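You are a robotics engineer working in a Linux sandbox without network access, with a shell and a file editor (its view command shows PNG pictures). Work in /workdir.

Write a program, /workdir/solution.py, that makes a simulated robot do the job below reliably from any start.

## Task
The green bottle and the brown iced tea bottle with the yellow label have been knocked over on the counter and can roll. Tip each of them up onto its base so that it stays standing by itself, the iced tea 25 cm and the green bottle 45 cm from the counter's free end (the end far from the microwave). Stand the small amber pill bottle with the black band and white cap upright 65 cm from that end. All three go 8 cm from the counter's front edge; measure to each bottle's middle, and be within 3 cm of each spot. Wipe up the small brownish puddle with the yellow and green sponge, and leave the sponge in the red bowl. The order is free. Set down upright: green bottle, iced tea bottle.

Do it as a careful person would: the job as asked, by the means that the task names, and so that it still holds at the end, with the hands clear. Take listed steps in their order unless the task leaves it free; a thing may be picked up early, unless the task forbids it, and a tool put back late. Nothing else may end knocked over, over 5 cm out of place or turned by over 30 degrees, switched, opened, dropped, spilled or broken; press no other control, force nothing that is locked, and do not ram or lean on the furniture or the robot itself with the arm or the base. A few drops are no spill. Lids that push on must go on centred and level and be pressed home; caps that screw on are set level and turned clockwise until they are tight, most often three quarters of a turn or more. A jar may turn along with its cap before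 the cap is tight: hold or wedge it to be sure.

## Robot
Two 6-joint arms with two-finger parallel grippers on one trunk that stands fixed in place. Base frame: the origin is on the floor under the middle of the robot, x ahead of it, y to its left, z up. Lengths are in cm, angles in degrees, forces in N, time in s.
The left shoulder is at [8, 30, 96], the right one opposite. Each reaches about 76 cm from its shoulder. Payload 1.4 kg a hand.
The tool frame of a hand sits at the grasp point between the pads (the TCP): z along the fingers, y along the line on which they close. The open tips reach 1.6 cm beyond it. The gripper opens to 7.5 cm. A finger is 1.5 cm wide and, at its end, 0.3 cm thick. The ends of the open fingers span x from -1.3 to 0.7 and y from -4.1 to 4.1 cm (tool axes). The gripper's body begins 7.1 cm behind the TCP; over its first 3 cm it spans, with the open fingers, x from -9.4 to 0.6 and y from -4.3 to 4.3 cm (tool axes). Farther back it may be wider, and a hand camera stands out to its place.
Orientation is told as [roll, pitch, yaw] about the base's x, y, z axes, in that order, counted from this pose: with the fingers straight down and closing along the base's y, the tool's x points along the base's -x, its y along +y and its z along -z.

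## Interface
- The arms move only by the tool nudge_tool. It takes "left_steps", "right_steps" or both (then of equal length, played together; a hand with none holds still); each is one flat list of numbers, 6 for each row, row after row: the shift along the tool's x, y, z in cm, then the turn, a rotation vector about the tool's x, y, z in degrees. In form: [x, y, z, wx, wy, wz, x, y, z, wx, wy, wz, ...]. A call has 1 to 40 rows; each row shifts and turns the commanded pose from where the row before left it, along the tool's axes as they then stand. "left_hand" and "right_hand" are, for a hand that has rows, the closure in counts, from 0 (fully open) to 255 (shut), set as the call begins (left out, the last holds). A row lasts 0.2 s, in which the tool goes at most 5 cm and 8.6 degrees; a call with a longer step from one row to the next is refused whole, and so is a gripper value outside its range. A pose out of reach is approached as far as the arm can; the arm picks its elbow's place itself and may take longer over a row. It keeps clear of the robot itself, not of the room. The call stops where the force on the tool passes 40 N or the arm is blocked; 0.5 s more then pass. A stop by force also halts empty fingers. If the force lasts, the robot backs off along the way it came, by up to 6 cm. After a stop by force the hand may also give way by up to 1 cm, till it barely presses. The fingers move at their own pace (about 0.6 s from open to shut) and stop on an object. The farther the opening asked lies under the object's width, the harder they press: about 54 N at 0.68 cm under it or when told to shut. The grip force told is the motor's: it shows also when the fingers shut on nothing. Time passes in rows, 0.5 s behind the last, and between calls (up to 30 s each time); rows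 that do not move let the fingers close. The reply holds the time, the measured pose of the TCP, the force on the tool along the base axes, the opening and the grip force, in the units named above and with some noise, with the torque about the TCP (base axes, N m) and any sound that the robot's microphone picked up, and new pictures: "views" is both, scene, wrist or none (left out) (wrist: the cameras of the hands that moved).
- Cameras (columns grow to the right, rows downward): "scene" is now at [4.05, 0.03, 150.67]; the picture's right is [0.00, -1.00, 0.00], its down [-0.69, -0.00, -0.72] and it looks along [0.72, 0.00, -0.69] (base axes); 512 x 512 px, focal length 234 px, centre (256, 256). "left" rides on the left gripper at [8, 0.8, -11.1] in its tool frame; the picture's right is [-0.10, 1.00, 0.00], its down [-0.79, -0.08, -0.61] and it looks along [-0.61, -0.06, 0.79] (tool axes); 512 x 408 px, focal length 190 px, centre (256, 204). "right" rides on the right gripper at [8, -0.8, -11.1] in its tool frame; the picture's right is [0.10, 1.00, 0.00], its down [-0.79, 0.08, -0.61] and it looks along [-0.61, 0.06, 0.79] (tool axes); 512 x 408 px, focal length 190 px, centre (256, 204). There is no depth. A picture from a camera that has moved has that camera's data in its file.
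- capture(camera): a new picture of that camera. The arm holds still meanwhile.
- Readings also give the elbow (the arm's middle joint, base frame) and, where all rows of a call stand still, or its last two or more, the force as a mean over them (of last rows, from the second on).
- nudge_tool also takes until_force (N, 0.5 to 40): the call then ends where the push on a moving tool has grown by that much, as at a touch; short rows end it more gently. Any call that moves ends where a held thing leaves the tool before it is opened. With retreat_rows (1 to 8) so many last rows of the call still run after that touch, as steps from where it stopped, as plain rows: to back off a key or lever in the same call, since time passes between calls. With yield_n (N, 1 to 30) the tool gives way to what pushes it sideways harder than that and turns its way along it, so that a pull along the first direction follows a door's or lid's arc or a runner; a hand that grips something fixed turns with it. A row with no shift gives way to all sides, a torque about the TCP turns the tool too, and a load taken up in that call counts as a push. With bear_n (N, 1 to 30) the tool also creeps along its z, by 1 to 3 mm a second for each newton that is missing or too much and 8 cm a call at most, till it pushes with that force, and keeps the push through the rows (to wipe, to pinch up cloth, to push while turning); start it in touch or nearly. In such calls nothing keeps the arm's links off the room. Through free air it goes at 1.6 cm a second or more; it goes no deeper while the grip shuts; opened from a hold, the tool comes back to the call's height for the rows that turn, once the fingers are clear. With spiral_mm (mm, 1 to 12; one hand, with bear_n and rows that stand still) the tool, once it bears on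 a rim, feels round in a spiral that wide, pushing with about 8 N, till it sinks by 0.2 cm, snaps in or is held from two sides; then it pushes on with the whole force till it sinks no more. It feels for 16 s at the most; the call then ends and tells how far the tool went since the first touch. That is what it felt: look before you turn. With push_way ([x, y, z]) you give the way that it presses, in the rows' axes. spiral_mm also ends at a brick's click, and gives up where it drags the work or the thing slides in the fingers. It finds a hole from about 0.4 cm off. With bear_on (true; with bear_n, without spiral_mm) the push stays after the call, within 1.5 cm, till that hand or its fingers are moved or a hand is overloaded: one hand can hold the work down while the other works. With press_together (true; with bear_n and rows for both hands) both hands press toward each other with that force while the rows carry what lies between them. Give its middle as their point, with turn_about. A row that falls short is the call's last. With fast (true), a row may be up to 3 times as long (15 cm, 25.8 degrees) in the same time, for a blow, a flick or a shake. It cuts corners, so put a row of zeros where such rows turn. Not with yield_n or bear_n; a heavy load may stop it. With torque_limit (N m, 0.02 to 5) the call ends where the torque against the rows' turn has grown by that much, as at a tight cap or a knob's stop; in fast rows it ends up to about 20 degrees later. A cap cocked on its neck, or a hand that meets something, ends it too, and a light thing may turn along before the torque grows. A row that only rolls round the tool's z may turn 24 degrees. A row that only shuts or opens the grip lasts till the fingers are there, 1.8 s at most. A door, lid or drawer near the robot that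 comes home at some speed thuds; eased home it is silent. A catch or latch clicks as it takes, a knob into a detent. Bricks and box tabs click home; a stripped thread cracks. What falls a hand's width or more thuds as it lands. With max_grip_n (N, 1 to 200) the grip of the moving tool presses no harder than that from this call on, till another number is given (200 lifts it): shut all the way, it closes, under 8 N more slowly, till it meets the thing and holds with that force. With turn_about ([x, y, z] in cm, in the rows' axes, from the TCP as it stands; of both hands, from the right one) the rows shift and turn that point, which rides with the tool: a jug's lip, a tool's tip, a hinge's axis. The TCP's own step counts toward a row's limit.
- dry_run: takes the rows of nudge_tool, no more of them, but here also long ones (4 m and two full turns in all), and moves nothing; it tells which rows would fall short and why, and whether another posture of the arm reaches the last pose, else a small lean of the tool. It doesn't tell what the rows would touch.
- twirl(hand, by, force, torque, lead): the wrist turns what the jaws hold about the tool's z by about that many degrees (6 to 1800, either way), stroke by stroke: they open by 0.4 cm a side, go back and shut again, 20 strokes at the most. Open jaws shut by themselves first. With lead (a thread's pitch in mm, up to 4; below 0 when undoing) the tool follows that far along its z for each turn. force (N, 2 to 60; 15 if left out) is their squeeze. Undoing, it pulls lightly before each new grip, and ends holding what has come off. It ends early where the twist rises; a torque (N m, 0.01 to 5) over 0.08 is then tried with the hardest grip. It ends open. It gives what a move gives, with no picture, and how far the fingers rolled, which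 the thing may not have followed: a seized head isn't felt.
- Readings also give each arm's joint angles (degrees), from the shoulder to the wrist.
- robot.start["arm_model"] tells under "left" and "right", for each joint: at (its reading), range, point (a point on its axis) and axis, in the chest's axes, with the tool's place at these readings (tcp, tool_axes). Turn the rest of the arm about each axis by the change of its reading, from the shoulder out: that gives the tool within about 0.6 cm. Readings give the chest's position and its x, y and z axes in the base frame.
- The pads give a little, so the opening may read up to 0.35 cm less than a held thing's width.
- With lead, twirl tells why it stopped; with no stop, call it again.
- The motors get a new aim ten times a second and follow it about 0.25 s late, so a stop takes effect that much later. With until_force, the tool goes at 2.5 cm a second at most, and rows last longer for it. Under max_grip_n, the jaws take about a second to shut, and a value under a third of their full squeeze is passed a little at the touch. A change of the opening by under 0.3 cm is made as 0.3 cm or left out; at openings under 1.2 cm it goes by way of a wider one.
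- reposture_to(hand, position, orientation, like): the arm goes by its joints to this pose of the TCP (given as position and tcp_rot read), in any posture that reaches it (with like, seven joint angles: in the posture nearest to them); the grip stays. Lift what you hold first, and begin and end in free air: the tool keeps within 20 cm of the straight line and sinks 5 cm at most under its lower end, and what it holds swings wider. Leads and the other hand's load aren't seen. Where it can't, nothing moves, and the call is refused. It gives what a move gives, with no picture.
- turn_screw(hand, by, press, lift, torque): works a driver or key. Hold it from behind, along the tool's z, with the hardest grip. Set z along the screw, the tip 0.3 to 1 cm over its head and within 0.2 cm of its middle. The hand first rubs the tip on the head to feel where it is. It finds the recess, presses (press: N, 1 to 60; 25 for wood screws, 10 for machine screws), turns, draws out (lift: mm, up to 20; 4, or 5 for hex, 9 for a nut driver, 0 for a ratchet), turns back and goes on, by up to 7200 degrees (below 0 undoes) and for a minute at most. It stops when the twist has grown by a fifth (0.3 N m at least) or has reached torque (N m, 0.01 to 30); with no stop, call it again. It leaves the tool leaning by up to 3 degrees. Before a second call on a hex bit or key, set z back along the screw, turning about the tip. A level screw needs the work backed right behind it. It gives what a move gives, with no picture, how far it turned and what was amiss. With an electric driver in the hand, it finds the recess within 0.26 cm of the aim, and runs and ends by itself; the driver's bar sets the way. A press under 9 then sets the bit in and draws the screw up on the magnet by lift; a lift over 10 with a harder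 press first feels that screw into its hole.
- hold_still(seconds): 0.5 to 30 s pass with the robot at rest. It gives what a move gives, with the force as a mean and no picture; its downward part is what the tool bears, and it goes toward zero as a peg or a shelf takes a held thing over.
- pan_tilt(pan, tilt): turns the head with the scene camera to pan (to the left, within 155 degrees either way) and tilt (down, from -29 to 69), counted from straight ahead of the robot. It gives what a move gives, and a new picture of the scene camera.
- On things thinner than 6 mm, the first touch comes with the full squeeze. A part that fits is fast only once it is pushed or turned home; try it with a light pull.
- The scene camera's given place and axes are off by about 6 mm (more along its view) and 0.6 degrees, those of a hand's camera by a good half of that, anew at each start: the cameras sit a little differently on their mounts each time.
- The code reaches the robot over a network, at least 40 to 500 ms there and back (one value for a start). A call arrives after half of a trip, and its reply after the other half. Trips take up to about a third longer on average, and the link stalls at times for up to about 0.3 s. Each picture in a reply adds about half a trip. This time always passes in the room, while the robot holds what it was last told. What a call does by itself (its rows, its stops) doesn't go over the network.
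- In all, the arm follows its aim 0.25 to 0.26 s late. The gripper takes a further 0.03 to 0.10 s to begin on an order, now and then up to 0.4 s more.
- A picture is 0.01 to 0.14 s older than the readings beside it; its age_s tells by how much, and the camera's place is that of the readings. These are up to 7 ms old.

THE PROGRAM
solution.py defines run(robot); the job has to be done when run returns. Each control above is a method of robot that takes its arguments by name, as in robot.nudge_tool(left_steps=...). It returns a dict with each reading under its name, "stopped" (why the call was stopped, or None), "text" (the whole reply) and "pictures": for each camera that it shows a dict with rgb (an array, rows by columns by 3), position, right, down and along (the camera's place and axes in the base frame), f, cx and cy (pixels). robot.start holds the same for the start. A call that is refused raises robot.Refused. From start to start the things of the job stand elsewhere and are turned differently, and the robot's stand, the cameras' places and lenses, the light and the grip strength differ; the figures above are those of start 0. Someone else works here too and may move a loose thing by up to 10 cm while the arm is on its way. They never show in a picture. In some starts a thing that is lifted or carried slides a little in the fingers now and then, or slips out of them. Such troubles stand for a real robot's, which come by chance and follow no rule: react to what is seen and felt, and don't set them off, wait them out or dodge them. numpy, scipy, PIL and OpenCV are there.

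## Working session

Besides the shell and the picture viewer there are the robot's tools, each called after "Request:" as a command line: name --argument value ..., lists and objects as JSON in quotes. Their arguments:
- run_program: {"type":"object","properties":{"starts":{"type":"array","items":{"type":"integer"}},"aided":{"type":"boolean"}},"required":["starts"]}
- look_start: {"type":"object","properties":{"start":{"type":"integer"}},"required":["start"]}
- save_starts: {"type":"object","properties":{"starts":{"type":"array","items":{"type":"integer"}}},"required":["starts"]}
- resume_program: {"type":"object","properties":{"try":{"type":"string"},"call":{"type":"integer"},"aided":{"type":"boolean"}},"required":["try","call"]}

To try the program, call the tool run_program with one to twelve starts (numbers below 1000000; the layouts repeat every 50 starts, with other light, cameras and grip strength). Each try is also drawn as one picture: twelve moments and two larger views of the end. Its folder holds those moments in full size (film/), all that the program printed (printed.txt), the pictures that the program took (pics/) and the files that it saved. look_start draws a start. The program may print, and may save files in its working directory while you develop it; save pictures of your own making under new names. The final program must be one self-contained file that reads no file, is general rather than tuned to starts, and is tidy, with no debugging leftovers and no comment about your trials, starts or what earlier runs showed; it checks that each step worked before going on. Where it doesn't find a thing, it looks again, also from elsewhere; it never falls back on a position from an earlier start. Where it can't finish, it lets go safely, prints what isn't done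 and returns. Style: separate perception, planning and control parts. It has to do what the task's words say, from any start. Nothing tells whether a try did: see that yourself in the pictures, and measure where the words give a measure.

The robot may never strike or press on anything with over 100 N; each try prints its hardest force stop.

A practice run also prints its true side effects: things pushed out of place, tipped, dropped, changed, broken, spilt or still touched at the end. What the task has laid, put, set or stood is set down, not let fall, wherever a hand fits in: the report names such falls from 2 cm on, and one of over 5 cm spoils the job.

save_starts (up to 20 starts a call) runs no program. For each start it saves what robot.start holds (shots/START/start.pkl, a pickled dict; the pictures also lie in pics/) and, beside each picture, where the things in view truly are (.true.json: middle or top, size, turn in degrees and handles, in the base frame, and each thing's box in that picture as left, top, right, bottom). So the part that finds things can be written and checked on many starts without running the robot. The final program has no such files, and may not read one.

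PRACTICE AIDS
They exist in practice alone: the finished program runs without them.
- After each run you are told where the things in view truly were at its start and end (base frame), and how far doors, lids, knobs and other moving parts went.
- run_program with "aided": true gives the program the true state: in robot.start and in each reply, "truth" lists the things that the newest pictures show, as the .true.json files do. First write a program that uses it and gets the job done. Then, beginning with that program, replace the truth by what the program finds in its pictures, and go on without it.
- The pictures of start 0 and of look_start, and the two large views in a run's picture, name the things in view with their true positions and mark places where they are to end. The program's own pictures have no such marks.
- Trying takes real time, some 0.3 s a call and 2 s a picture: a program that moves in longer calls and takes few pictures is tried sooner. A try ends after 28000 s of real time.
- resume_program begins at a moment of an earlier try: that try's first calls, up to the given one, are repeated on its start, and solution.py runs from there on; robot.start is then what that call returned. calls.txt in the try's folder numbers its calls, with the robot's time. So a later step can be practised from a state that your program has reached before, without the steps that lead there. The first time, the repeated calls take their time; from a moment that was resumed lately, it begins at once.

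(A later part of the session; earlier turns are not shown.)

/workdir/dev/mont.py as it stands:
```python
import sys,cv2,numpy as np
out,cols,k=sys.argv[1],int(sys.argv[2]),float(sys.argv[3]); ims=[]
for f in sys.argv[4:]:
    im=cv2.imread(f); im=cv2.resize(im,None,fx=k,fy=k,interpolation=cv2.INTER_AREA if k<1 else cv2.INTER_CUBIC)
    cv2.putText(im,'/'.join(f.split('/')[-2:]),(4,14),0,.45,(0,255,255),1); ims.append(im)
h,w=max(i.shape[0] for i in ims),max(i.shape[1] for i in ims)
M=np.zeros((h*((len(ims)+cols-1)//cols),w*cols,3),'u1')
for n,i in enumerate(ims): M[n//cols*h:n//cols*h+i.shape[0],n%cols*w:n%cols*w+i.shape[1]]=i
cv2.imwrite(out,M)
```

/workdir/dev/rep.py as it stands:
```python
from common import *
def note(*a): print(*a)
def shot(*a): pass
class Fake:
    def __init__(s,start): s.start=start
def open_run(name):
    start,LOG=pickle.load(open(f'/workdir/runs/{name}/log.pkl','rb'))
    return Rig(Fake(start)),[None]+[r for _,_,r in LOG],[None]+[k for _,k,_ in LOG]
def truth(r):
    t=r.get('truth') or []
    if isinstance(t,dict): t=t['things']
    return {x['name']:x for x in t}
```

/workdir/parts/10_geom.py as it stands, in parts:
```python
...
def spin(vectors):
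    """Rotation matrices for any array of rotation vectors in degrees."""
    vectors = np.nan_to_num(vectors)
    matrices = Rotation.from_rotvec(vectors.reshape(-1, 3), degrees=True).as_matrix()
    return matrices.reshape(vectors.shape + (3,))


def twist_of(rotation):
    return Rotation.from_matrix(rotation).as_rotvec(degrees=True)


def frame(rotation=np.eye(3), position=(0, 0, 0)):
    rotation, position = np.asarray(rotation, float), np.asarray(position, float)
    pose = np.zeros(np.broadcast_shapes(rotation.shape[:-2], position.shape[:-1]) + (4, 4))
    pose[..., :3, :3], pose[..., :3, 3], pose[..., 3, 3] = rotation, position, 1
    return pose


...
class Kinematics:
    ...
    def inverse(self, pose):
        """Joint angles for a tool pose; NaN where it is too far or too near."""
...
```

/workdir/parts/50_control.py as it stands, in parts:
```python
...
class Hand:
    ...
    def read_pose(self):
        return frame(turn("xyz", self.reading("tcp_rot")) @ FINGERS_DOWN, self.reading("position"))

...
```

```bash
cd /workdir; sed -n 24,75p runs/008_start8/printed.txt; tail -n 24 runs/008_start8/calls_full.txt | cut -c1-260; python3 dev/mont.py view/m.png 4 0.9 $(ls runs/008_start8/fit_0{4,5,6}* | head -16);  python3 dev/mont.py view/m2.png 4 0.9 $(ls runs/008_start8/fit_{07,08,09,1}* | tail -16)
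```

```text
[24] down [ 0.1  -0.35 -0.07] 5.28
[25] look left [ 21.3  21.6 100.7  46.5  38.4 104.3] [0.16 0.32]
[25] inspect [0.97 0.8 ] [0.14 0.53] [ 35.98   1.34 100.09] [-0.02  0.03  1.  ]
[30] survey red bowl 0.83 [43.18 71.86  2.95] [0. 0. 1.]
[30] survey sponge 0.88 [ 5.12 90.03  1.55] [0. 0. 1.]
[30] survey iced tea bottle 0.80 [10.26 26.73  3.3 ] [-1.   -0.03  0.  ]
[30] survey pill bottle 0.82 [24.11 73.77  6.2 ] [0. 0. 1.]
[30] survey green bottle 0.85 [ 8.27 44.6   7.65] [0. 0. 1.]
[30] counter [ 27.27 -43.35  92.5 ] puddle 57.56
[30] grasp right 1.70 [ 39.36 -16.72  95.44] [ 0.42  0.01 -0.91]
[32] look right [23.5  5.3 87.5 63.4 99.4 19.8] [1.09 3.07]
[32] watch iced tea bottle 0.80 [ 0.3   0.09 -0.26] 0.40
[32] grasp right 1.60 [ 39.66 -16.62  95.17] [ 0.42  0.02 -0.91]
[34] look right [23.3  7.6 85.7 63.8 99.3 16.7] [0.12 0.19]
[34] watch iced tea bottle 0.89 [-0.03 -0.03 -0.14] 0.14
[38] look right [ 22.1   9.1 101.5  46.2  98.4  15.3] [0.13 0.26]
[39] gripped 6.33 [0.   0.05 0.05]
[43] look right [22.   8.8 95.1 53.1 97.9 15.2] [0.14 0.36]
[43] inspect [0.62 0.68] [0.51 1.74] [ 38.06 -16.75  98.41] [-1.   -0.05 -0.02]
[43] release 0.42 [ 35.88 -17.96 101.4 ] [ 0.29  0.87 -0.4 ]
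[45] look right [-10.4  -4.6 127.7  40.6  27.8 105.4] [0.81 2.25]
[45] inspect [0.34 0.61] [0.65 2.62] [ 35.77 -18.14 105.04] [-0.    0.03  1.  ]
[45] release 0.50 [ 35.83 -18.17 101.16] [ 0.28  0.86 -0.44]
[50] down [0.16 0.18 0.38] 6.33
[51] look right [-11.   -0.5 129.9  37.   24.9 102. ] [0.33 0.52]
[51] inspect [0.3 0.7] [0.06 0.31] [ 35.67 -18.58 103.11] [-0.02 -0.02  1.  ]
[56] survey red bowl 0.84 [43.19 71.88  2.95] [0. 0. 1.]
[56] survey sponge 0.88 [ 5.13 90.06  1.55] [0. 0. 1.]
[56] survey iced tea bottle 0.83 [ 8.38 24.14 10.3 ] [0. 0. 1.]
[56] survey pill bottle 0.82 [24.13 73.79  6.2 ] [0. 0. 1.]
[56] survey green bottle 0.87 [ 8.28 44.61  7.65] [0. 0. 1.]
[56] counter [ 27.28 -43.38  92.5 ] puddle 56.89
[56] grasp left 1.88 [ 52.65  30.31 101.3 ] [ 0.66  0.56 -0.5 ]
[58] look left [ 16.6   9.4  88.1  42.7 135.3  36.9] [0.99 1.23]
[58] watch pill bottle 0.44 [-0.36 -0.09  0.31] 0.00
[58] grasp left 2.13 [ 52.29  30.22 101.61] [ 0.66  0.56 -0.5 ]
[62] look left [ 19.1   9.2  87.2  45.6 137.5  39.6] [0.17 0.12]
[62] watch pill bottle 0.46 [-0.17 -0.22  0.22] 0.00
[69] look left [ 11.2  16.6  92.   29.2 133.6  33.2] [0.16 0.74]
[70] gripped 5.11 [-0.03  0.2  -0.21]
[72] look left [ 11.1  16.6  86.1  35.7 133.6  32.7] [0.08 0.38]
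[72] inspect [0.59 0.49] [0.21 6.86] [ 51.09  29.5  101.72] [-0.08 -0.07  0.99]
[72] release 0.47 [ 37.19  22.22 100.9 ] [ 0.67  0.44 -0.59]
[74] look left [ 30.3  -5.3 105.2  52.6 135.7  48.9] [0.44 0.63]
[74] inspect [0.56 0.04] [0.1 1.2] [ 36.32  21.   102.01] [-0.02 -0.    1.  ]
[74] release 0.37 [ 37.38  22.28 100.81] [ 0.66  0.44 -0.6 ]
[79] down [0.07 0.12 0.94] 5.11
[80] look left [ 29.1  -6.4 111.7  46.3 135.   47.9] [0.16 0.23]
[80] inspect [0.64 0.19] [0.11 1.21] [36.31 21.49 99.61] [-0.    0.02  1.  ]
[85] survey red bowl 0.84 [43.15 71.88  2.95] [0. 0. 1.]
[85] survey sponge 0.88 [ 5.12 90.06  1.55] [0. 0. 1.]
[85] survey iced tea bottle 0.83 [ 8.37 24.14 10.3 ] [0. 0. 1.]
[86] nudge_tool {'left_steps': 15} t=204.5 p=[32.41, 47.81, 102.25] F=[0.0, 0.8, 2.3] w=7.49 g=0.0 stop=None | ''
[87] nudge_tool {'left_steps': 1, 'views': 'both'} t=205.3 p=[32.4, 47.8, 102.23] F=[0.0, 1.2, 1.7] w=7.49 g=0.0 stop=None | ''
[88] nudge_tool {'left_steps': 4} t=208.6 p=[32.6, 44.9, 101.5] F=[0.2, 1.0, 0.8] w=7.49 g=0.0 stop=None | ''
[89] nudge_tool {'left_steps': 1, 'views': 'both'} t=209.3 p=[32.6, 44.9, 101.51] F=[0.0, 1.7, 1.0] w=7.49 g=0.1 stop=None | ''
[90] nudge_tool {'left_steps': 1} t=211.8 p=[32.43, 44.74, 101.88] F=[1.3, 1.3, 0.9] w=7.49 g=0.2 stop=None | ''
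[91] nudge_tool {'left_steps': 1, 'views': 'both'} t=212.6 p=[32.43, 44.74, 101.88] F=[0.7, 0.4, -0.1] w=7.49 g=0.1 stop=None | ''
[92] nudge_tool {'left_steps': 9} t=216.2 p=[33.77, 45.44, 94.96] F=[-0.4, 0.6, 2.5] w=7.49 g=0.0 stop=None | ''
[93] nudge_tool {'left_steps': 1} t=217.0 p=[33.79, 45.47, 94.38] F=[0.6, 0.6, 1.2] w=7.49 g=0.1 stop=None | ''
[94] nudge_tool {'left_steps': 1, 'views': 'both'} t=217.8 p=[33.79, 45.47, 94.38] F=[-0.4, -1.1, 1.5] w=7.49 g=0.1 stop=None | ''
[95] nudge_tool {'left_steps': 5, 'max_grip_n': 12, 'left_hand': 255} t=222.8 p=[34.04, 45.62, 94.44] F=[-1.3, -1.6, 1.5] w=3.95 g=7.6 stop=None | ''
[96] nudge_tool {'left_steps': 5} t=224.4 p=[33.85, 45.49, 96.67] F=[-1.6, -1.3, -3.4] w=3.64 g=7.2 stop=None | ''
[97] nudge_tool {'left_steps': 1} t=225.2 p=[34.08, 45.59, 97.49] F=[-0.8, -1.0, -3.6] w=3.64 g=7.3 stop=None | ''
[98] nudge_tool {'left_steps': 1, 'views': 'both'} t=226.0 p=[34.09, 45.59, 97.49] F=[0.0, 0.0, -3.1] w=3.64 g=7.2 stop=None | ''
[99] nudge_tool {'left_steps': 12} t=230.3 p=[46.57, 40.99, 98.46] F=[-3.1, -1.4, -1.7] w=3.64 g=8.1 stop=None | ''
[100] nudge_tool {'left_steps': 1, 'views': 'both'} t=231.1 p=[46.58, 40.99, 98.47] F=[-4.4, -0.5, -1.1] w=3.64 g=7.6 stop=None | ''
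[101] nudge_tool {'left_steps': 5} t=233.9 p=[48.09, 41.54, 96.41] F=[-0.5, 0.1, 2.0] w=3.64 g=7.0 stop=None | ''
[102] nudge_tool {'left_steps': 1} t=234.7 p=[47.7, 41.53, 95.6] F=[0.2, -0.9, 1.2] w=3.64 g=7.0 stop=None | ''
[103] nudge_tool {'left_steps': 6, 'bear_n': 5, 'push_way': [0.7004387367009007, -0.017997152293285926, 0.7134855840436994]} t=236.5 p=[47.96, 41.61, 94.61] F=[1.6, -0.7, 3.6] w=3.64 g=8.0 stop=None | ''
[104] nudge_tool {'left_steps': 6, 'bear_n': 5, 'push_way': [0.7164792702991222, -0.024869119926927204, 0.6971649604689676]} t=238.3 p=[48.19, 41.63, 94.27] F=[0.4, -1.1, 4.5] w=3.64 g=8.3 stop=None | ''
[105] nudge_tool {'left_steps': 6, 'bear_n': 5, 'push_way': [0.7273522768990487, -0.02799880066800416, 0.6856928849353213]} t=240.1 p=[48.35, 41.68, 94.07] F=[-2.0, 0.2, 6.6] w=3.67 g=8.5 stop=None | ''
[106] nudge_tool {'left_steps': 38, 'bear_n': 5, 'push_way': [0.7367689118847254, -0.028764161353833733, 0.6755325258651932]} t=248.3 p=[50.59, 47.55, 93.58] F=[6.3, 0.3, 6.3] w=3.67 g=8.5 stop=None | ''
[107] nudge_tool {'left_steps': 5} t=250.0 p=[49.3, 47.26, 94.09] F=[-0.5, -0.9, 1.0] w=3.67 g=9.1 stop=None | ''
[108] nudge_tool {'left_steps': 5} t=251.6 p=[49.31, 47.37, 94.66] F=[3.9, 1.4, 1.0] w=3.64 g=7.6 stop=None | ''
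[109] nudge_tool {'left_steps': 4} t=252.9 p=[49.57, 47.31, 95.16] F=[1.6, 1.1, -0.7] w=3.64 g=7.9 stop=None | ''
```

View /workdir/view/m.png

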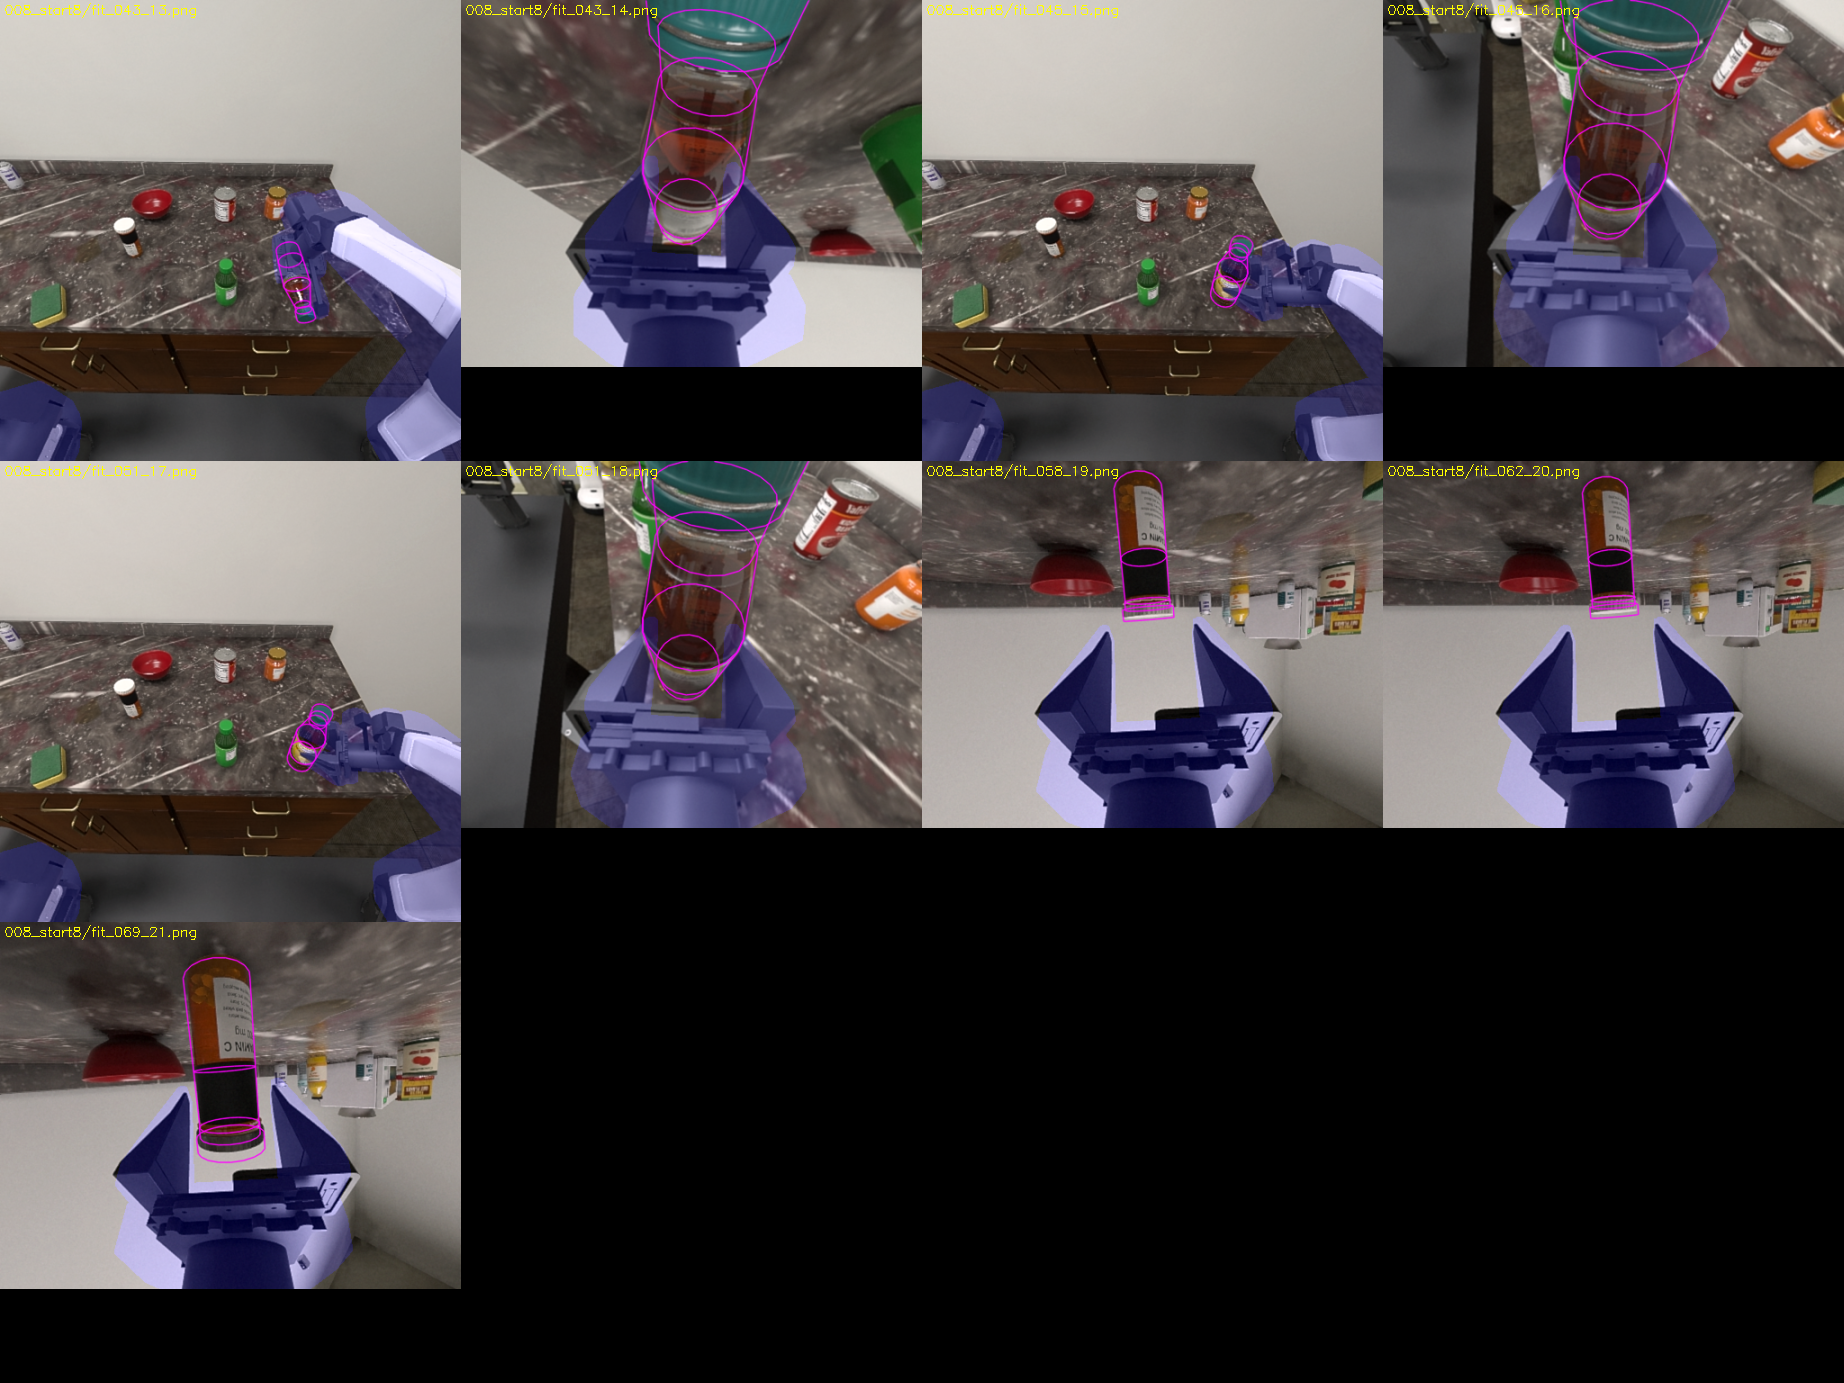

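View /workdir/view/m2.png

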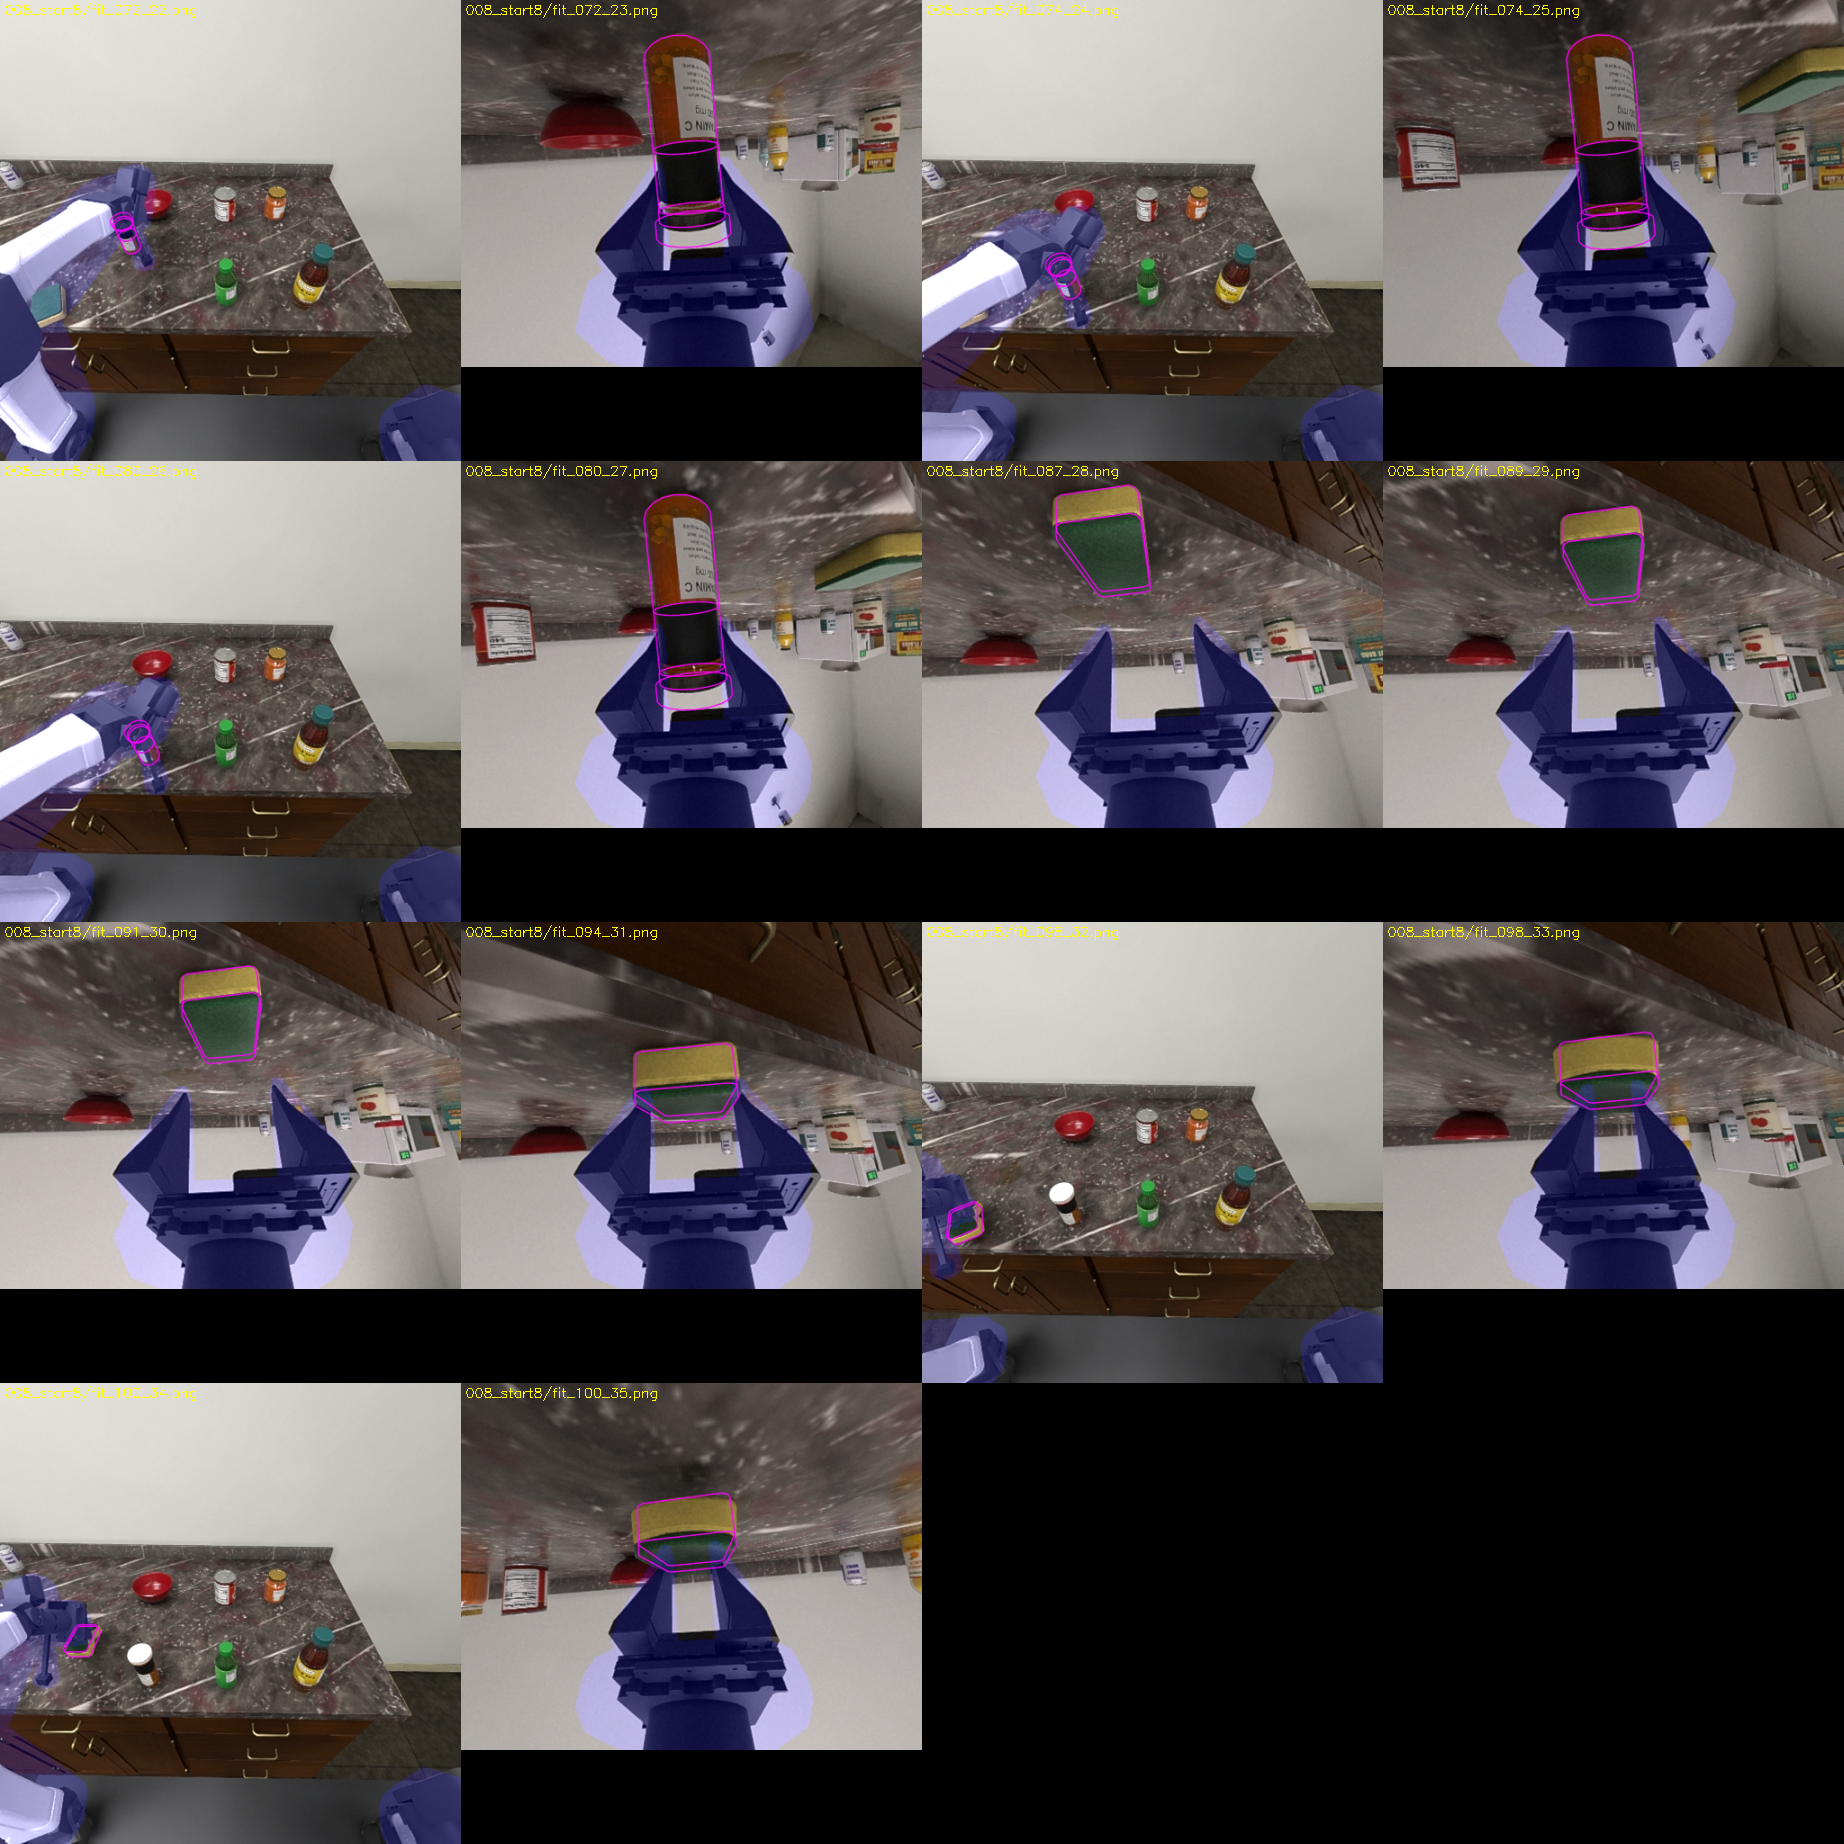

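```bash
cd /workdir; cat > /tmp/a.py <<'E'
import sys; sys.path.insert(0,'/workdir/dev')
from rep import *
rig,R,K=open_run('008_start8')
h=rig.hands['left']; C=h.read_pose
for n in range(1,len(R)):
    rig.reply=R[n]
    if 'left_steps' in K[n]:
        for row in np.reshape(K[n]['left_steps'],(-1,6)): C=C@frame(spin(row[3:]),row[:3])
        if n<30 or n>92 or 66<n<84:
            print(n,'bear' if 'bear_n' in K[n] else '    ',h.read_pose[:3,3],'C-M',C[:3,3]-h.read_pose[:3,3],twist_of(C[:3,:3]@h.read_pose[:3,:3].T),h.joints,h.arm.inverse(C)-h.joints,R[n]['left_wrist_force'],R[n]['left_moment'])
print(R[104]['text']);print(R[106]['text'])
E
python3 /tmp/a.py
```

```text
1      [ 11.12  58.63 119.54] C-M [-0.07  0.05  0.32] [ 0.64 -0.43  0.08] [-79.6 -24.9  90.3  55.3  90.4  -0.1] [-0.43 -0.15 -0.2  -0.36 -0.42  0.09] [2.4, -0.2, -1.8] [0.01, 0.0, 0.07]
4      [ 48.36   2.28 102.64] C-M [-0.03 -0.2  -0.27] [0.31 0.19 0.11] [ 37.6  38.4  45.7  66.8 111.4  32.6] [ 0.25  0.61 -0.52  0.27  0.27  0.28] [-4.4, 5.4, -2.7] [-0.04, -0.02, -0.05]
5      [ 48.34   2.26 102.65] C-M [-0.01 -0.18 -0.28] [0.31 0.19 0.11] [ 37.6  38.4  45.7  66.8 111.4  32.6] [ 0.25  0.61 -0.52  0.27  0.27  0.28] [-3.8, 4.6, -3.6] [-0.05, 0.01, -0.04]
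6      [ 49.59   1.98 102.22] C-M [ 0.18  0.14 -0.47] [0.7  0.05 0.02] [ 37.4  39.9  44.9  64.4 111.9  29.9] [-0.13  0.35  0.41 -0.51  0.44 -0.38] [-1.2, 0.9, 1.2] [0.01, 0.11, -0.02]
7      [ 49.6    1.98 102.22] C-M [ 0.17  0.14 -0.47] [ 0.78  0.04 -0.02] [ 37.3  39.9  44.9  64.3 111.9  29.9] [-0.03  0.35  0.41 -0.41  0.44 -0.38] [-1.1, 1.6, 0.9] [-0.02, 0.06, 0.0]
8      [ 49.97   2.46 101.96] C-M [ 0.18  0.19 -0.45] [0.59 0.07 0.11] [ 36.8  39.8  45.7  63.5 112.   28.9] [-0.18  0.25  0.58 -0.49  0.4  -0.27] [2.4, -2.8, 3.0] [-0.05, 0.03, 0.03]
9      [ 49.97   2.46 101.94] C-M [ 0.18  0.19 -0.43] [0.59 0.07 0.11] [ 36.8  39.9  45.7  63.5 112.   28.9] [-0.18  0.15  0.58 -0.49  0.4  -0.27] [1.3, -1.9, 1.5] [-0.02, 0.07, 0.01]
10      [51.66  2.69 94.83] C-M [ 0.1   0.15 -0.72] [ 0.3   0.54 -0.03] [ 35.5  39.3  63.2  45.8 111.9  27.9] [-0.25  0.7   0.28 -0.37 -0.28 -0.22] [2.3, -3.1, 1.9] [0.07, 0.07, 0.01]
11      [51.61  2.6  94.47] C-M [ 0.08  0.12 -0.65] [ 0.08  0.61 -0.  ] [ 35.5  39.7  63.3  45.7 111.5  27.9] [-0.27  0.56  0.24 -0.31 -0.39 -0.07] [-1.3, -0.2, 1.0] [0.04, 0.02, 0.01]
12      [51.61  2.61 94.47] C-M [ 0.08  0.11 -0.65] [ 0.08  0.61 -0.  ] [ 35.5  39.7  63.3  45.7 111.5  27.9] [-0.27  0.56  0.24 -0.31 -0.39 -0.07] [-1.2, 0.0, 1.3] [0.06, 0.0, 0.02]
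13      [51.6   2.57 94.27] C-M [ 0.09  0.15 -0.45] [0.23 0.51 0.02] [ 35.5  39.7  63.7  45.3 111.3  27.9] [-0.27  0.56 -0.16  0.09 -0.19 -0.07] [-2.8, 0.9, -0.3] [-0.01, -0.14, 0.05]
14      [50.98  2.98 95.66] C-M [ 0.74 -0.27  1.16] [-1.1  -1.93  0.24] [ 35.4  41.   57.4  53.  110.9  27.9] [-0.17 -0.09 -1.79 -0.34  0.21 -0.08] [-6.4, 3.6, -5.6] [0.0, -0.07, 0.05]
15      [51.54  2.57 96.84] C-M [ 0.74 -0.24  1.62] [-1.54 -2.92  0.34] [ 35.4  41.4  54.6  53.8 111.   28. ] [-0.07 -1.11 -0.62 -1.6   0.56 -0.06] [-3.7, 3.3, -4.4] [0.01, -0.01, -0.05]
16      [51.54  2.57 96.86] C-M [ 0.74 -0.24  1.6 ] [-1.54 -2.92  0.34] [ 35.4  41.4  54.6  53.8 111.   28. ] [-0.07 -1.11 -0.62 -1.6   0.56 -0.06] [-2.8, 2.5, -4.7] [-0.01, 0.06, 0.0]
17      [ 36.68   1.78 100.51] C-M [-0.   -0.26  1.59] [-3.27 -0.88  0.37] [ 21.4  19.5  96.   55.5  43.  101.7] [-0.17 -1.59  0.41 -1.6  -2.6   1.  ] [3.1, -1.6, -2.2] [0.09, -0.02, -0.01]
18      [ 36.68   1.78 100.51] C-M [-0.   -0.26  1.59] [-3.27 -0.88  0.37] [ 21.4  19.5  96.   55.5  43.  101.7] [-0.17 -1.59  0.41 -1.6  -2.6   1.  ] [4.0, -1.9, -1.5] [0.1, -0.02, -0.05]
19      [ 36.8    1.54 101.31] C-M [ 0.17 -0.36  1.97] [-3.28 -1.43  0.08] [ 21.1  19.3  96.5  54.5  39.7 104.6] [-0.09 -1.45 -0.6  -1.2  -2.45  0.91] [-1.1, 0.3, -4.0] [0.08, -0.04, 0.0]
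20      [ 36.92   1.44 101.5 ] C-M [ 0.22 -0.4   2.15] [-3.13 -1.74 -0.33] [ 21.1  19.2  96.2  54.4  39.7 104.9] [ 0.03 -1.05 -1.61 -0.35 -2.28  0.29] [0.5, -0.9, -3.8] [0.04, -0.02, -0.08]
21      [ 37.16   1.22 100.85] C-M [ 0.11 -0.36  0.68] [-2.35 -0.39 -0.55] [ 21.3  19.4  97.8  50.8  39.7 104.9] [ 0.04  0.21 -0.41 -0.95 -2.08 -0.11] [-0.9, 1.0, -1.1] [0.01, 0.06, 0.03]
22      [37.09  1.25 99.44] C-M [ 0.02 -0.3   0.6 ] [-2.24 -0.3  -0.33] [ 21.3  21.   98.5  50.3  39.8 104.2] [ 0.02 -0.05  0.1  -1.06 -1.99  0.09] [-0.3, 0.4, -0.8] [0.01, 0.09, -0.01]
23 bear [37.11  1.13 98.61] C-M [-0.   -0.18  1.43] [-1.59 -0.11 -0.22] [ 21.3  21.6 100.   47.8  39.3 104.3] [ 0.02 -0.65 -1.4   1.44 -1.49 -0.01] [0.7, 1.1, 2.4] [0.2, 0.11, 0.01]
24 bear [37.09  1.01 98.61] C-M [ 0.02 -0.06  1.43] [-0.6   0.19 -0.15] [ 21.3  21.6 100.7  46.6  38.5 104.3] [ 0.02 -0.65 -2.1   2.64 -0.69 -0.01] [0.6, 2.0, 2.6] [0.24, 0.03, -0.01]
25      [37.09  1.01 98.61] C-M [ 0.02 -0.06  1.43] [-0.6   0.19 -0.15] [ 21.3  21.6 100.7  46.5  38.4 104.3] [ 0.02 -0.65 -2.1   2.74 -0.59 -0.01] [1.4, 1.1, 2.3] [0.21, 0.07, 0.01]
26      [37.12  1.03 98.39] C-M [-0.01 -0.08  1.65] [-0.41  0.58 -0.11] [ 21.3  21.6 101.3  45.4  38.4 104.4] [ 0.02 -0.65 -2.7   3.84 -0.59 -0.11] [0.2, -0.1, 1.9] [0.02, 0.03, 0.0]
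27      [ 38.15   6.86 104.21] C-M [0.04 0.09 2.46] [-1.1  -0.61  0.35] [12.2 21.7 87.2 73.  37.6 88.8] [-0.39 -0.81 -3.87  4.05 -0.94 -0.13] [-1.3, -0.9, -1.8] [0.05, -0.01, 0.01]
28      [ 11.    58.84 118.95] C-M [-0.35  0.09  2.17] [0.68 0.34 0.43] [-81.1 -24.5  91.   55.1  88.4   0.4] [-0.62  2.55 -6.96  3.8   0.06 -0.51] [2.1, 0.3, 2.7] [-0.1, -0.01, 0.01]
29      [ 10.96  58.85 118.96] C-M [-0.31  0.08  2.16] [0.68 0.34 0.33] [-81.2 -24.5  91.   55.1  88.4   0.4] [-0.52  2.55 -6.96  3.8   0.06 -0.51] [1.1, 1.2, 2.2] [-0.07, -0.04, -0.02]
67      [ 53.15  30.62 101.07] C-M [-0.17  0.19  1.77] [ 0.36  0.25 -0.19] [ 11.1  16.6  91.9  29.3 133.3  33.2] [-0.17 -0.57 -3.23  3.71  0.09 -0.57] [-1.3, 0.2, -0.7] [-0.02, -0.09, 0.02]
68      [ 53.14  30.57 101.12] C-M [-0.2   0.18  1.96] [ 0.27  0.15 -0.09] [ 11.2  16.6  92.   29.2 133.6  33.2] [-0.12 -0.73 -3.53  4.07  0.05 -0.48] [-0.1, 0.0, -1.1] [-0.04, -0.03, 0.01]
69      [ 53.14  30.57 101.12] C-M [-0.2   0.18  1.96] [ 0.27  0.15 -0.09] [ 11.2  16.6  92.   29.2 133.6  33.2] [-0.12 -0.73 -3.53  4.07  0.05 -0.48] [0.3, 0.0, -0.3] [-0.05, -0.02, 0.0]
70      [ 53.15  30.66 101.05] C-M [-0.21  0.09  2.03] [ 0.01 -0.04  0.11] [ 11.1  16.6  92.2  28.9 133.6  32.7] [-0.02 -0.73 -3.73  4.37  0.05  0.02] [0.3, -0.1, 1.0] [-0.02, -0.08, 0.04]
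71      [ 52.98  30.65 103.52] C-M [-0.05  0.1   2.56] [-0.14 -0.88  0.18] [ 11.2  16.6  86.1  35.8 133.6  32.7] [-0.12 -0.39 -4.9   4.4   0.05  0.03] [-3.6, 0.8, -3.3] [0.02, -0.09, 0.08]
72      [ 52.98  30.66 103.52] C-M [-0.05  0.09  2.56] [-0.14 -0.88  0.08] [ 11.1  16.6  86.1  35.7 133.6  32.7] [-0.02 -0.39 -4.9   4.5   0.05  0.03] [-0.9, 0.5, -1.4] [0.02, -0.04, 0.02]
73      [ 38.53  22.11 103.64] C-M [-0.22  0.13  2.11] [ 0.22 -0.59 -0.01] [ 30.3  -5.2 105.2  52.6 135.7  48.9] [ 0.24 -0.32 -4.25  4.22  0.6   0.03] [3.6, -4.4, 1.8] [0.04, 0.01, 0.06]
74      [ 38.51  22.11 103.69] C-M [-0.2   0.13  2.06] [ 0.28 -0.44  0.05] [ 30.3  -5.3 105.2  52.6 135.7  48.9] [ 0.24 -0.22 -4.25  4.22  0.6   0.03] [1.9, -1.7, 1.3] [-0.05, -0.04, 0.0]
75      [ 38.23  22.58 103.43] C-M [-0.06  0.2   1.98] [ 0.03 -0.2   0.17] [ 29.6  -5.7 105.8  52.8 135.   48.2] [-0.27  0.01 -4.45  4.24  0.1  -0.12] [-1.0, 0.9, -1.2] [0.01, -0.13, 0.11]
76      [ 38.5   22.65 101.32] C-M [-0.18  0.21  1.71] [-0.27  0.13  0.39] [ 29.2  -5.6 110.6  47.4 134.9  47.5] [-0.31 -0.29 -3.78  4.33 -0.25  0.4 ] [1.0, -2.5, 2.1] [-0.03, 0.1, 0.07]
77      [ 38.47  22.7  101.31] C-M [-0.27  0.16  1.45] [-0.28  0.73  0.37] [ 29.1  -5.8 110.8  47.2 134.8  47.8] [-0.26 -0.07 -3.63  4.64 -0.45  0.58] [1.0, -3.1, 3.4] [-0.01, 0.08, 0.0]
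78      [ 38.47  22.7  101.3 ] C-M [-0.37  0.11  1.21] [-0.24  1.35  0.23] [ 29.1  -5.8 110.8  47.3 134.8  48. ] [-0.22  0.21 -3.57  4.86 -0.7   0.59] [0.9, -1.1, 4.2] [-0.04, 0.1, -0.06]
79 bear [ 38.44  22.77 101.28] C-M [-0.34  0.04  1.23] [-0.08  2.    0.17] [ 29.1  -6.4 111.7  46.3 135.   47.9] [-0.22  0.81 -4.47  5.86 -0.9   0.69] [0.2, -3.0, 7.2] [-0.05, 0.21, 0.01]
80      [ 38.45  22.77 101.28] C-M [-0.35  0.04  1.23] [-0.08  2.    0.17] [ 29.1  -6.4 111.7  46.3 135.   47.9] [-0.22  0.81 -4.47  5.86 -0.9   0.69] [0.5, -0.9, 6.2] [-0.05, 0.18, -0.03]
81      [ 38.3   22.75 100.76] C-M [-0.2   0.06  1.75] [-0.19  1.26  0.23] [ 29.1  -6.1 112.2  46.3 134.7  48. ] [-0.22  0.51 -4.97  5.86 -0.6   0.59] [0.6, -0.6, 3.6] [0.09, 0.01, 0.0]
82      [ 33.06  19.3  106.53] C-M [ 0.2  -0.09  2.6 ] [ 0.31 -0.5  -0.05] [ 41.2  -5.5  96.6  75.  138.4  65.4] [ 0.17  1.75 -7.42  5.61  0.56 -0.03] [-1.6, 3.0, -2.3] [-0.06, 0.01, -0.04]
83      [ 11.18  58.43 119.59] C-M [-0.02  0.11  2.99] [ 1.26 -0.07 -0.07] [-79.8 -25.   90.1  55.7  90.    0.5] [-0.03  3.45 -9.36  4.66 -0.05 -0.17] [1.6, -1.7, -4.3] [0.02, -0.06, 0.05]
93      [33.79 45.47 94.38] C-M [ 0.04 -0.09  2.21] [-0.1  -0.19 -0.06] [-29.4 -12.3 128.7  26.9  89.   -1.5] [ 0.11 -1.05 -4.26  5.2  -0.05  0.12] [0.6, 0.6, 1.2] [-0.03, 0.1, -0.02]
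94      [33.79 45.47 94.38] C-M [ 0.04 -0.09  2.21] [-0.1  -0.19 -0.06] [-29.4 -12.3 128.7  26.9  89.   -1.5] [ 0.11 -1.05 -4.26  5.2  -0.05  0.12] [-0.4, -1.1, 1.5] [-0.04, 0.07, -0.02]
95      [34.04 45.62 94.44] C-M [-0.21 -0.24  2.15] [-0.42  0.43 -0.06] [-29.4 -12.3 128.9  26.   89.   -1.5] [ 0.11 -1.05 -4.46  6.1  -0.05  0.12] [-1.3, -1.6, 1.5] [0.02, 0.11, 0.02]
96      [33.85 45.49 96.67] C-M [ 0.   -0.08  2.92] [ 0.25 -0.68 -0.1 ] [-29.4 -12.7 123.5  33.1  89.   -1.5] [ 0.09 -1.04 -5.6   5.93 -0.06  0.1 ] [-1.6, -1.3, -3.4] [0.06, -0.09, 0.0]
97      [34.08 45.59 97.49] C-M [-0.05 -0.06  2.88] [ 0.37 -0.73 -0.04] [-29.4 -13.3 122.5  33.4  88.9  -1.5] [ 0.06 -1.05 -5.32  5.67  0.03  0.02] [-0.8, -1.0, -3.6] [0.06, -0.1, 0.01]
98      [34.09 45.59 97.49] C-M [-0.06 -0.06  2.88] [ 0.37 -0.73 -0.04] [-29.4 -13.3 122.5  33.4  88.9  -1.5] [ 0.06 -1.05 -5.32  5.67  0.03  0.02] [0.0, 0.0, -3.1] [0.07, -0.05, -0.01]
99      [46.57 40.99 98.46] C-M [ 0.41 -0.03  2.66] [ 0.54 -0.74 -0.64] [-18.9   5.8 104.6  29.2  76.6 -15.2] [ 0.26 -0.13 -5.57  4.95 -0.05 -0.52] [-3.1, -1.4, -1.7] [-0.04, 0.08, 0.03]
100      [46.58 40.99 98.47] C-M [ 0.4  -0.03  2.65] [ 0.46 -0.73 -0.71] [-18.9   5.8 104.6  29.2  76.6 -15.2] [ 0.26 -0.13 -5.57  4.95 -0.05 -0.52] [-4.4, -0.5, -1.1] [-0.06, 0.06, 0.04]
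101      [48.09 41.54 96.41] C-M [-0.06  0.02  2.  ] [-0.16  0.17 -0.55] [-19.    9.2 106.   23.4  76.2 -16.3] [-0.2  -0.58 -4.07  4.94 -0.6  -0.52] [-0.5, 0.1, 2.0] [-0.01, 0.06, 0.05]
102      [47.7  41.53 95.6 ] C-M [-0.17  0.08  2.14] [-0.31  0.26 -0.12] [-19.3   9.5 107.1  23.   75.6 -16.6] [-0.32 -0.93 -4.09  5.36 -0.38 -0.24] [0.2, -0.9, 1.2] [0.01, 0.07, 0.02]
103 bear [47.96 41.61 94.61] C-M [-0.43 -0.    3.13] [-0.68  1.58 -0.03] [-19.3   9.7 109.8  18.8  75.5 -16.6] [-0.32 -1.13 -6.79  9.56 -0.28 -0.24] [1.6, -0.7, 3.6] [0.0, 0.08, 0.06]
104 bear [48.19 41.63 94.27] C-M [-0.66 -0.02  3.47] [-0.84  2.49  0.05] [-19.3   9.7 111.1  16.4  75.3 -16.6] [-0.32 -1.13 -8.09 11.96 -0.08 -0.24] [0.4, -1.1, 4.5] [0.03, 0.1, 0.05]
105 bear [48.35 41.68 94.07] C-M [-0.82 -0.07  3.67] [-0.86  3.29  0.18] [-19.4   9.9 111.8  14.9  75.  -16.6] [-0.22 -1.33 -8.79 13.46  0.22 -0.24] [-2.0, 0.2, 6.6] [0.03, 0.07, 0.04]
106 bear [50.59 47.55 93.58] C-M [-3.81 -0.82  4.08] [-4.46 11.73  1.69] [-26.6  16.2 108.3   7.6  69.5 -22.6] [ -0.57  -2.18 -13.36  28.06   1.76  -0.03] [6.3, 0.3, 6.3] [-0.03, 0.04, 0.05]
107      [49.3  47.26 94.09] C-M [-1.91 -0.29  6.5 ] [-2.33  6.68  1.17] [-26.8  16.1 104.1  17.5  70.1 -22.6] [ -0.28  -0.83 -17.39  25.12   1.21   0.05] [-0.5, -0.9, 1.0] [0.04, -0.07, -0.02]
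108      [49.31 47.37 94.66] C-M [-0.36  0.02  8.24] [-0.56  2.36  0.61] [-26.9  15.4 104.   17.5  69.9 -22.8] [  0.08  -0.89 -19.05  22.17   0.94   0.25] [3.9, 1.4, 1.0] [-0.05, -0.01, 0.05]
109      [49.57 47.31 95.16] C-M [0.74 0.29 9.6 ] [ 0.61 -1.1   0.32] [-26.6  15.  103.9  16.9  70.  -22.8] [  0.15  -0.98 -20.07  19.7    0.46   0.34] [1.6, 1.1, -0.7] [-0.04, 0.06, -0.01]
time: 238.3
left_position: [48.19, 41.63, 94.27]
left_tcp_rot: [1.3, -44.7, -3.6]
left_wrist_force: [0.4, -1.1, 4.5]
left_mean force: [0.25, -0.63, 5.44]
left_moment: [0.03, 0.1, 0.05]
left_grip_width: 3.64
left_grip_force: 8.3
left_joint angles: [-19.3, 9.7, 0.0, 111.1, 16.4, 75.3, -16.6]
left_elbow: [12.09, 32.1, 122.01]
right_position: [11.23, -58.75, 120.11]
right_tcp_rot: [-1.0, -59.9, -78.8]
right_wrist_force: [-0.8, 0.2, -0.6]
right_mean force: [-0.15, -0.33, 0.32]
right_moment: [0.05, -0.01, -0.01]
right_grip_width: 7.49
right_grip_force: 0.0
right_joint angles: [-79.3, -24.4, 0.0, 89.0, 55.6, 90.6, -0.2]
right_elbow: [4.31, -21.19, 119.99]
left joints allow a turn about the tool's z of: [100.0, -140.0]
chest position: [-0.01, 0.01, 95.98]
chest axes: [[1.0, 0.0, 0.0001], [0.0, 1.0, 0.0001], [-0.0001, -0.0001, 1.0]]
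head pan, tilt: [0.1, 44.9]
time: 248.3
left_position: [50.59, 47.55, 93.58]
left_tcp_rot: [6.2, -50.8, -8.1]
left_wrist_force: [6.3, 0.3, 6.3]
left_moment: [-0.03, 0.04, 0.05]
left_grip_width: 3.67
left_grip_force: 8.5
left_joint angles: [-26.6, 16.2, 0.0, 108.3, 7.6, 69.5, -22.6]
left_elbow: [14.4, 34.2, 121.29]
right_position: [11.25, -58.74, 120.15]
right_tcp_rot: [-1.0, -59.9, -78.8]
right_wrist_force: [-0.6, -0.5, 0.0]
right_moment: [0.06, 0.02, 0.04]
right_grip_width: 7.49
right_grip_force: 0.0
right_joint angles: [-79.3, -24.4, 0.0, 89.0, 55.5, 90.6, -0.2]
right_elbow: [4.31, -21.19, 119.99]
left joints allow a turn about the tool's z of: [90.0, -140.0]
chest position: [-0.0, -0.0, 95.98]
chest axes: [[1.0, 0.0, 0.0], [0.0, 1.0, 0.0001], [0.0, -0.0001, 1.0]]
head pan, tilt: [0.1, 44.9]
```

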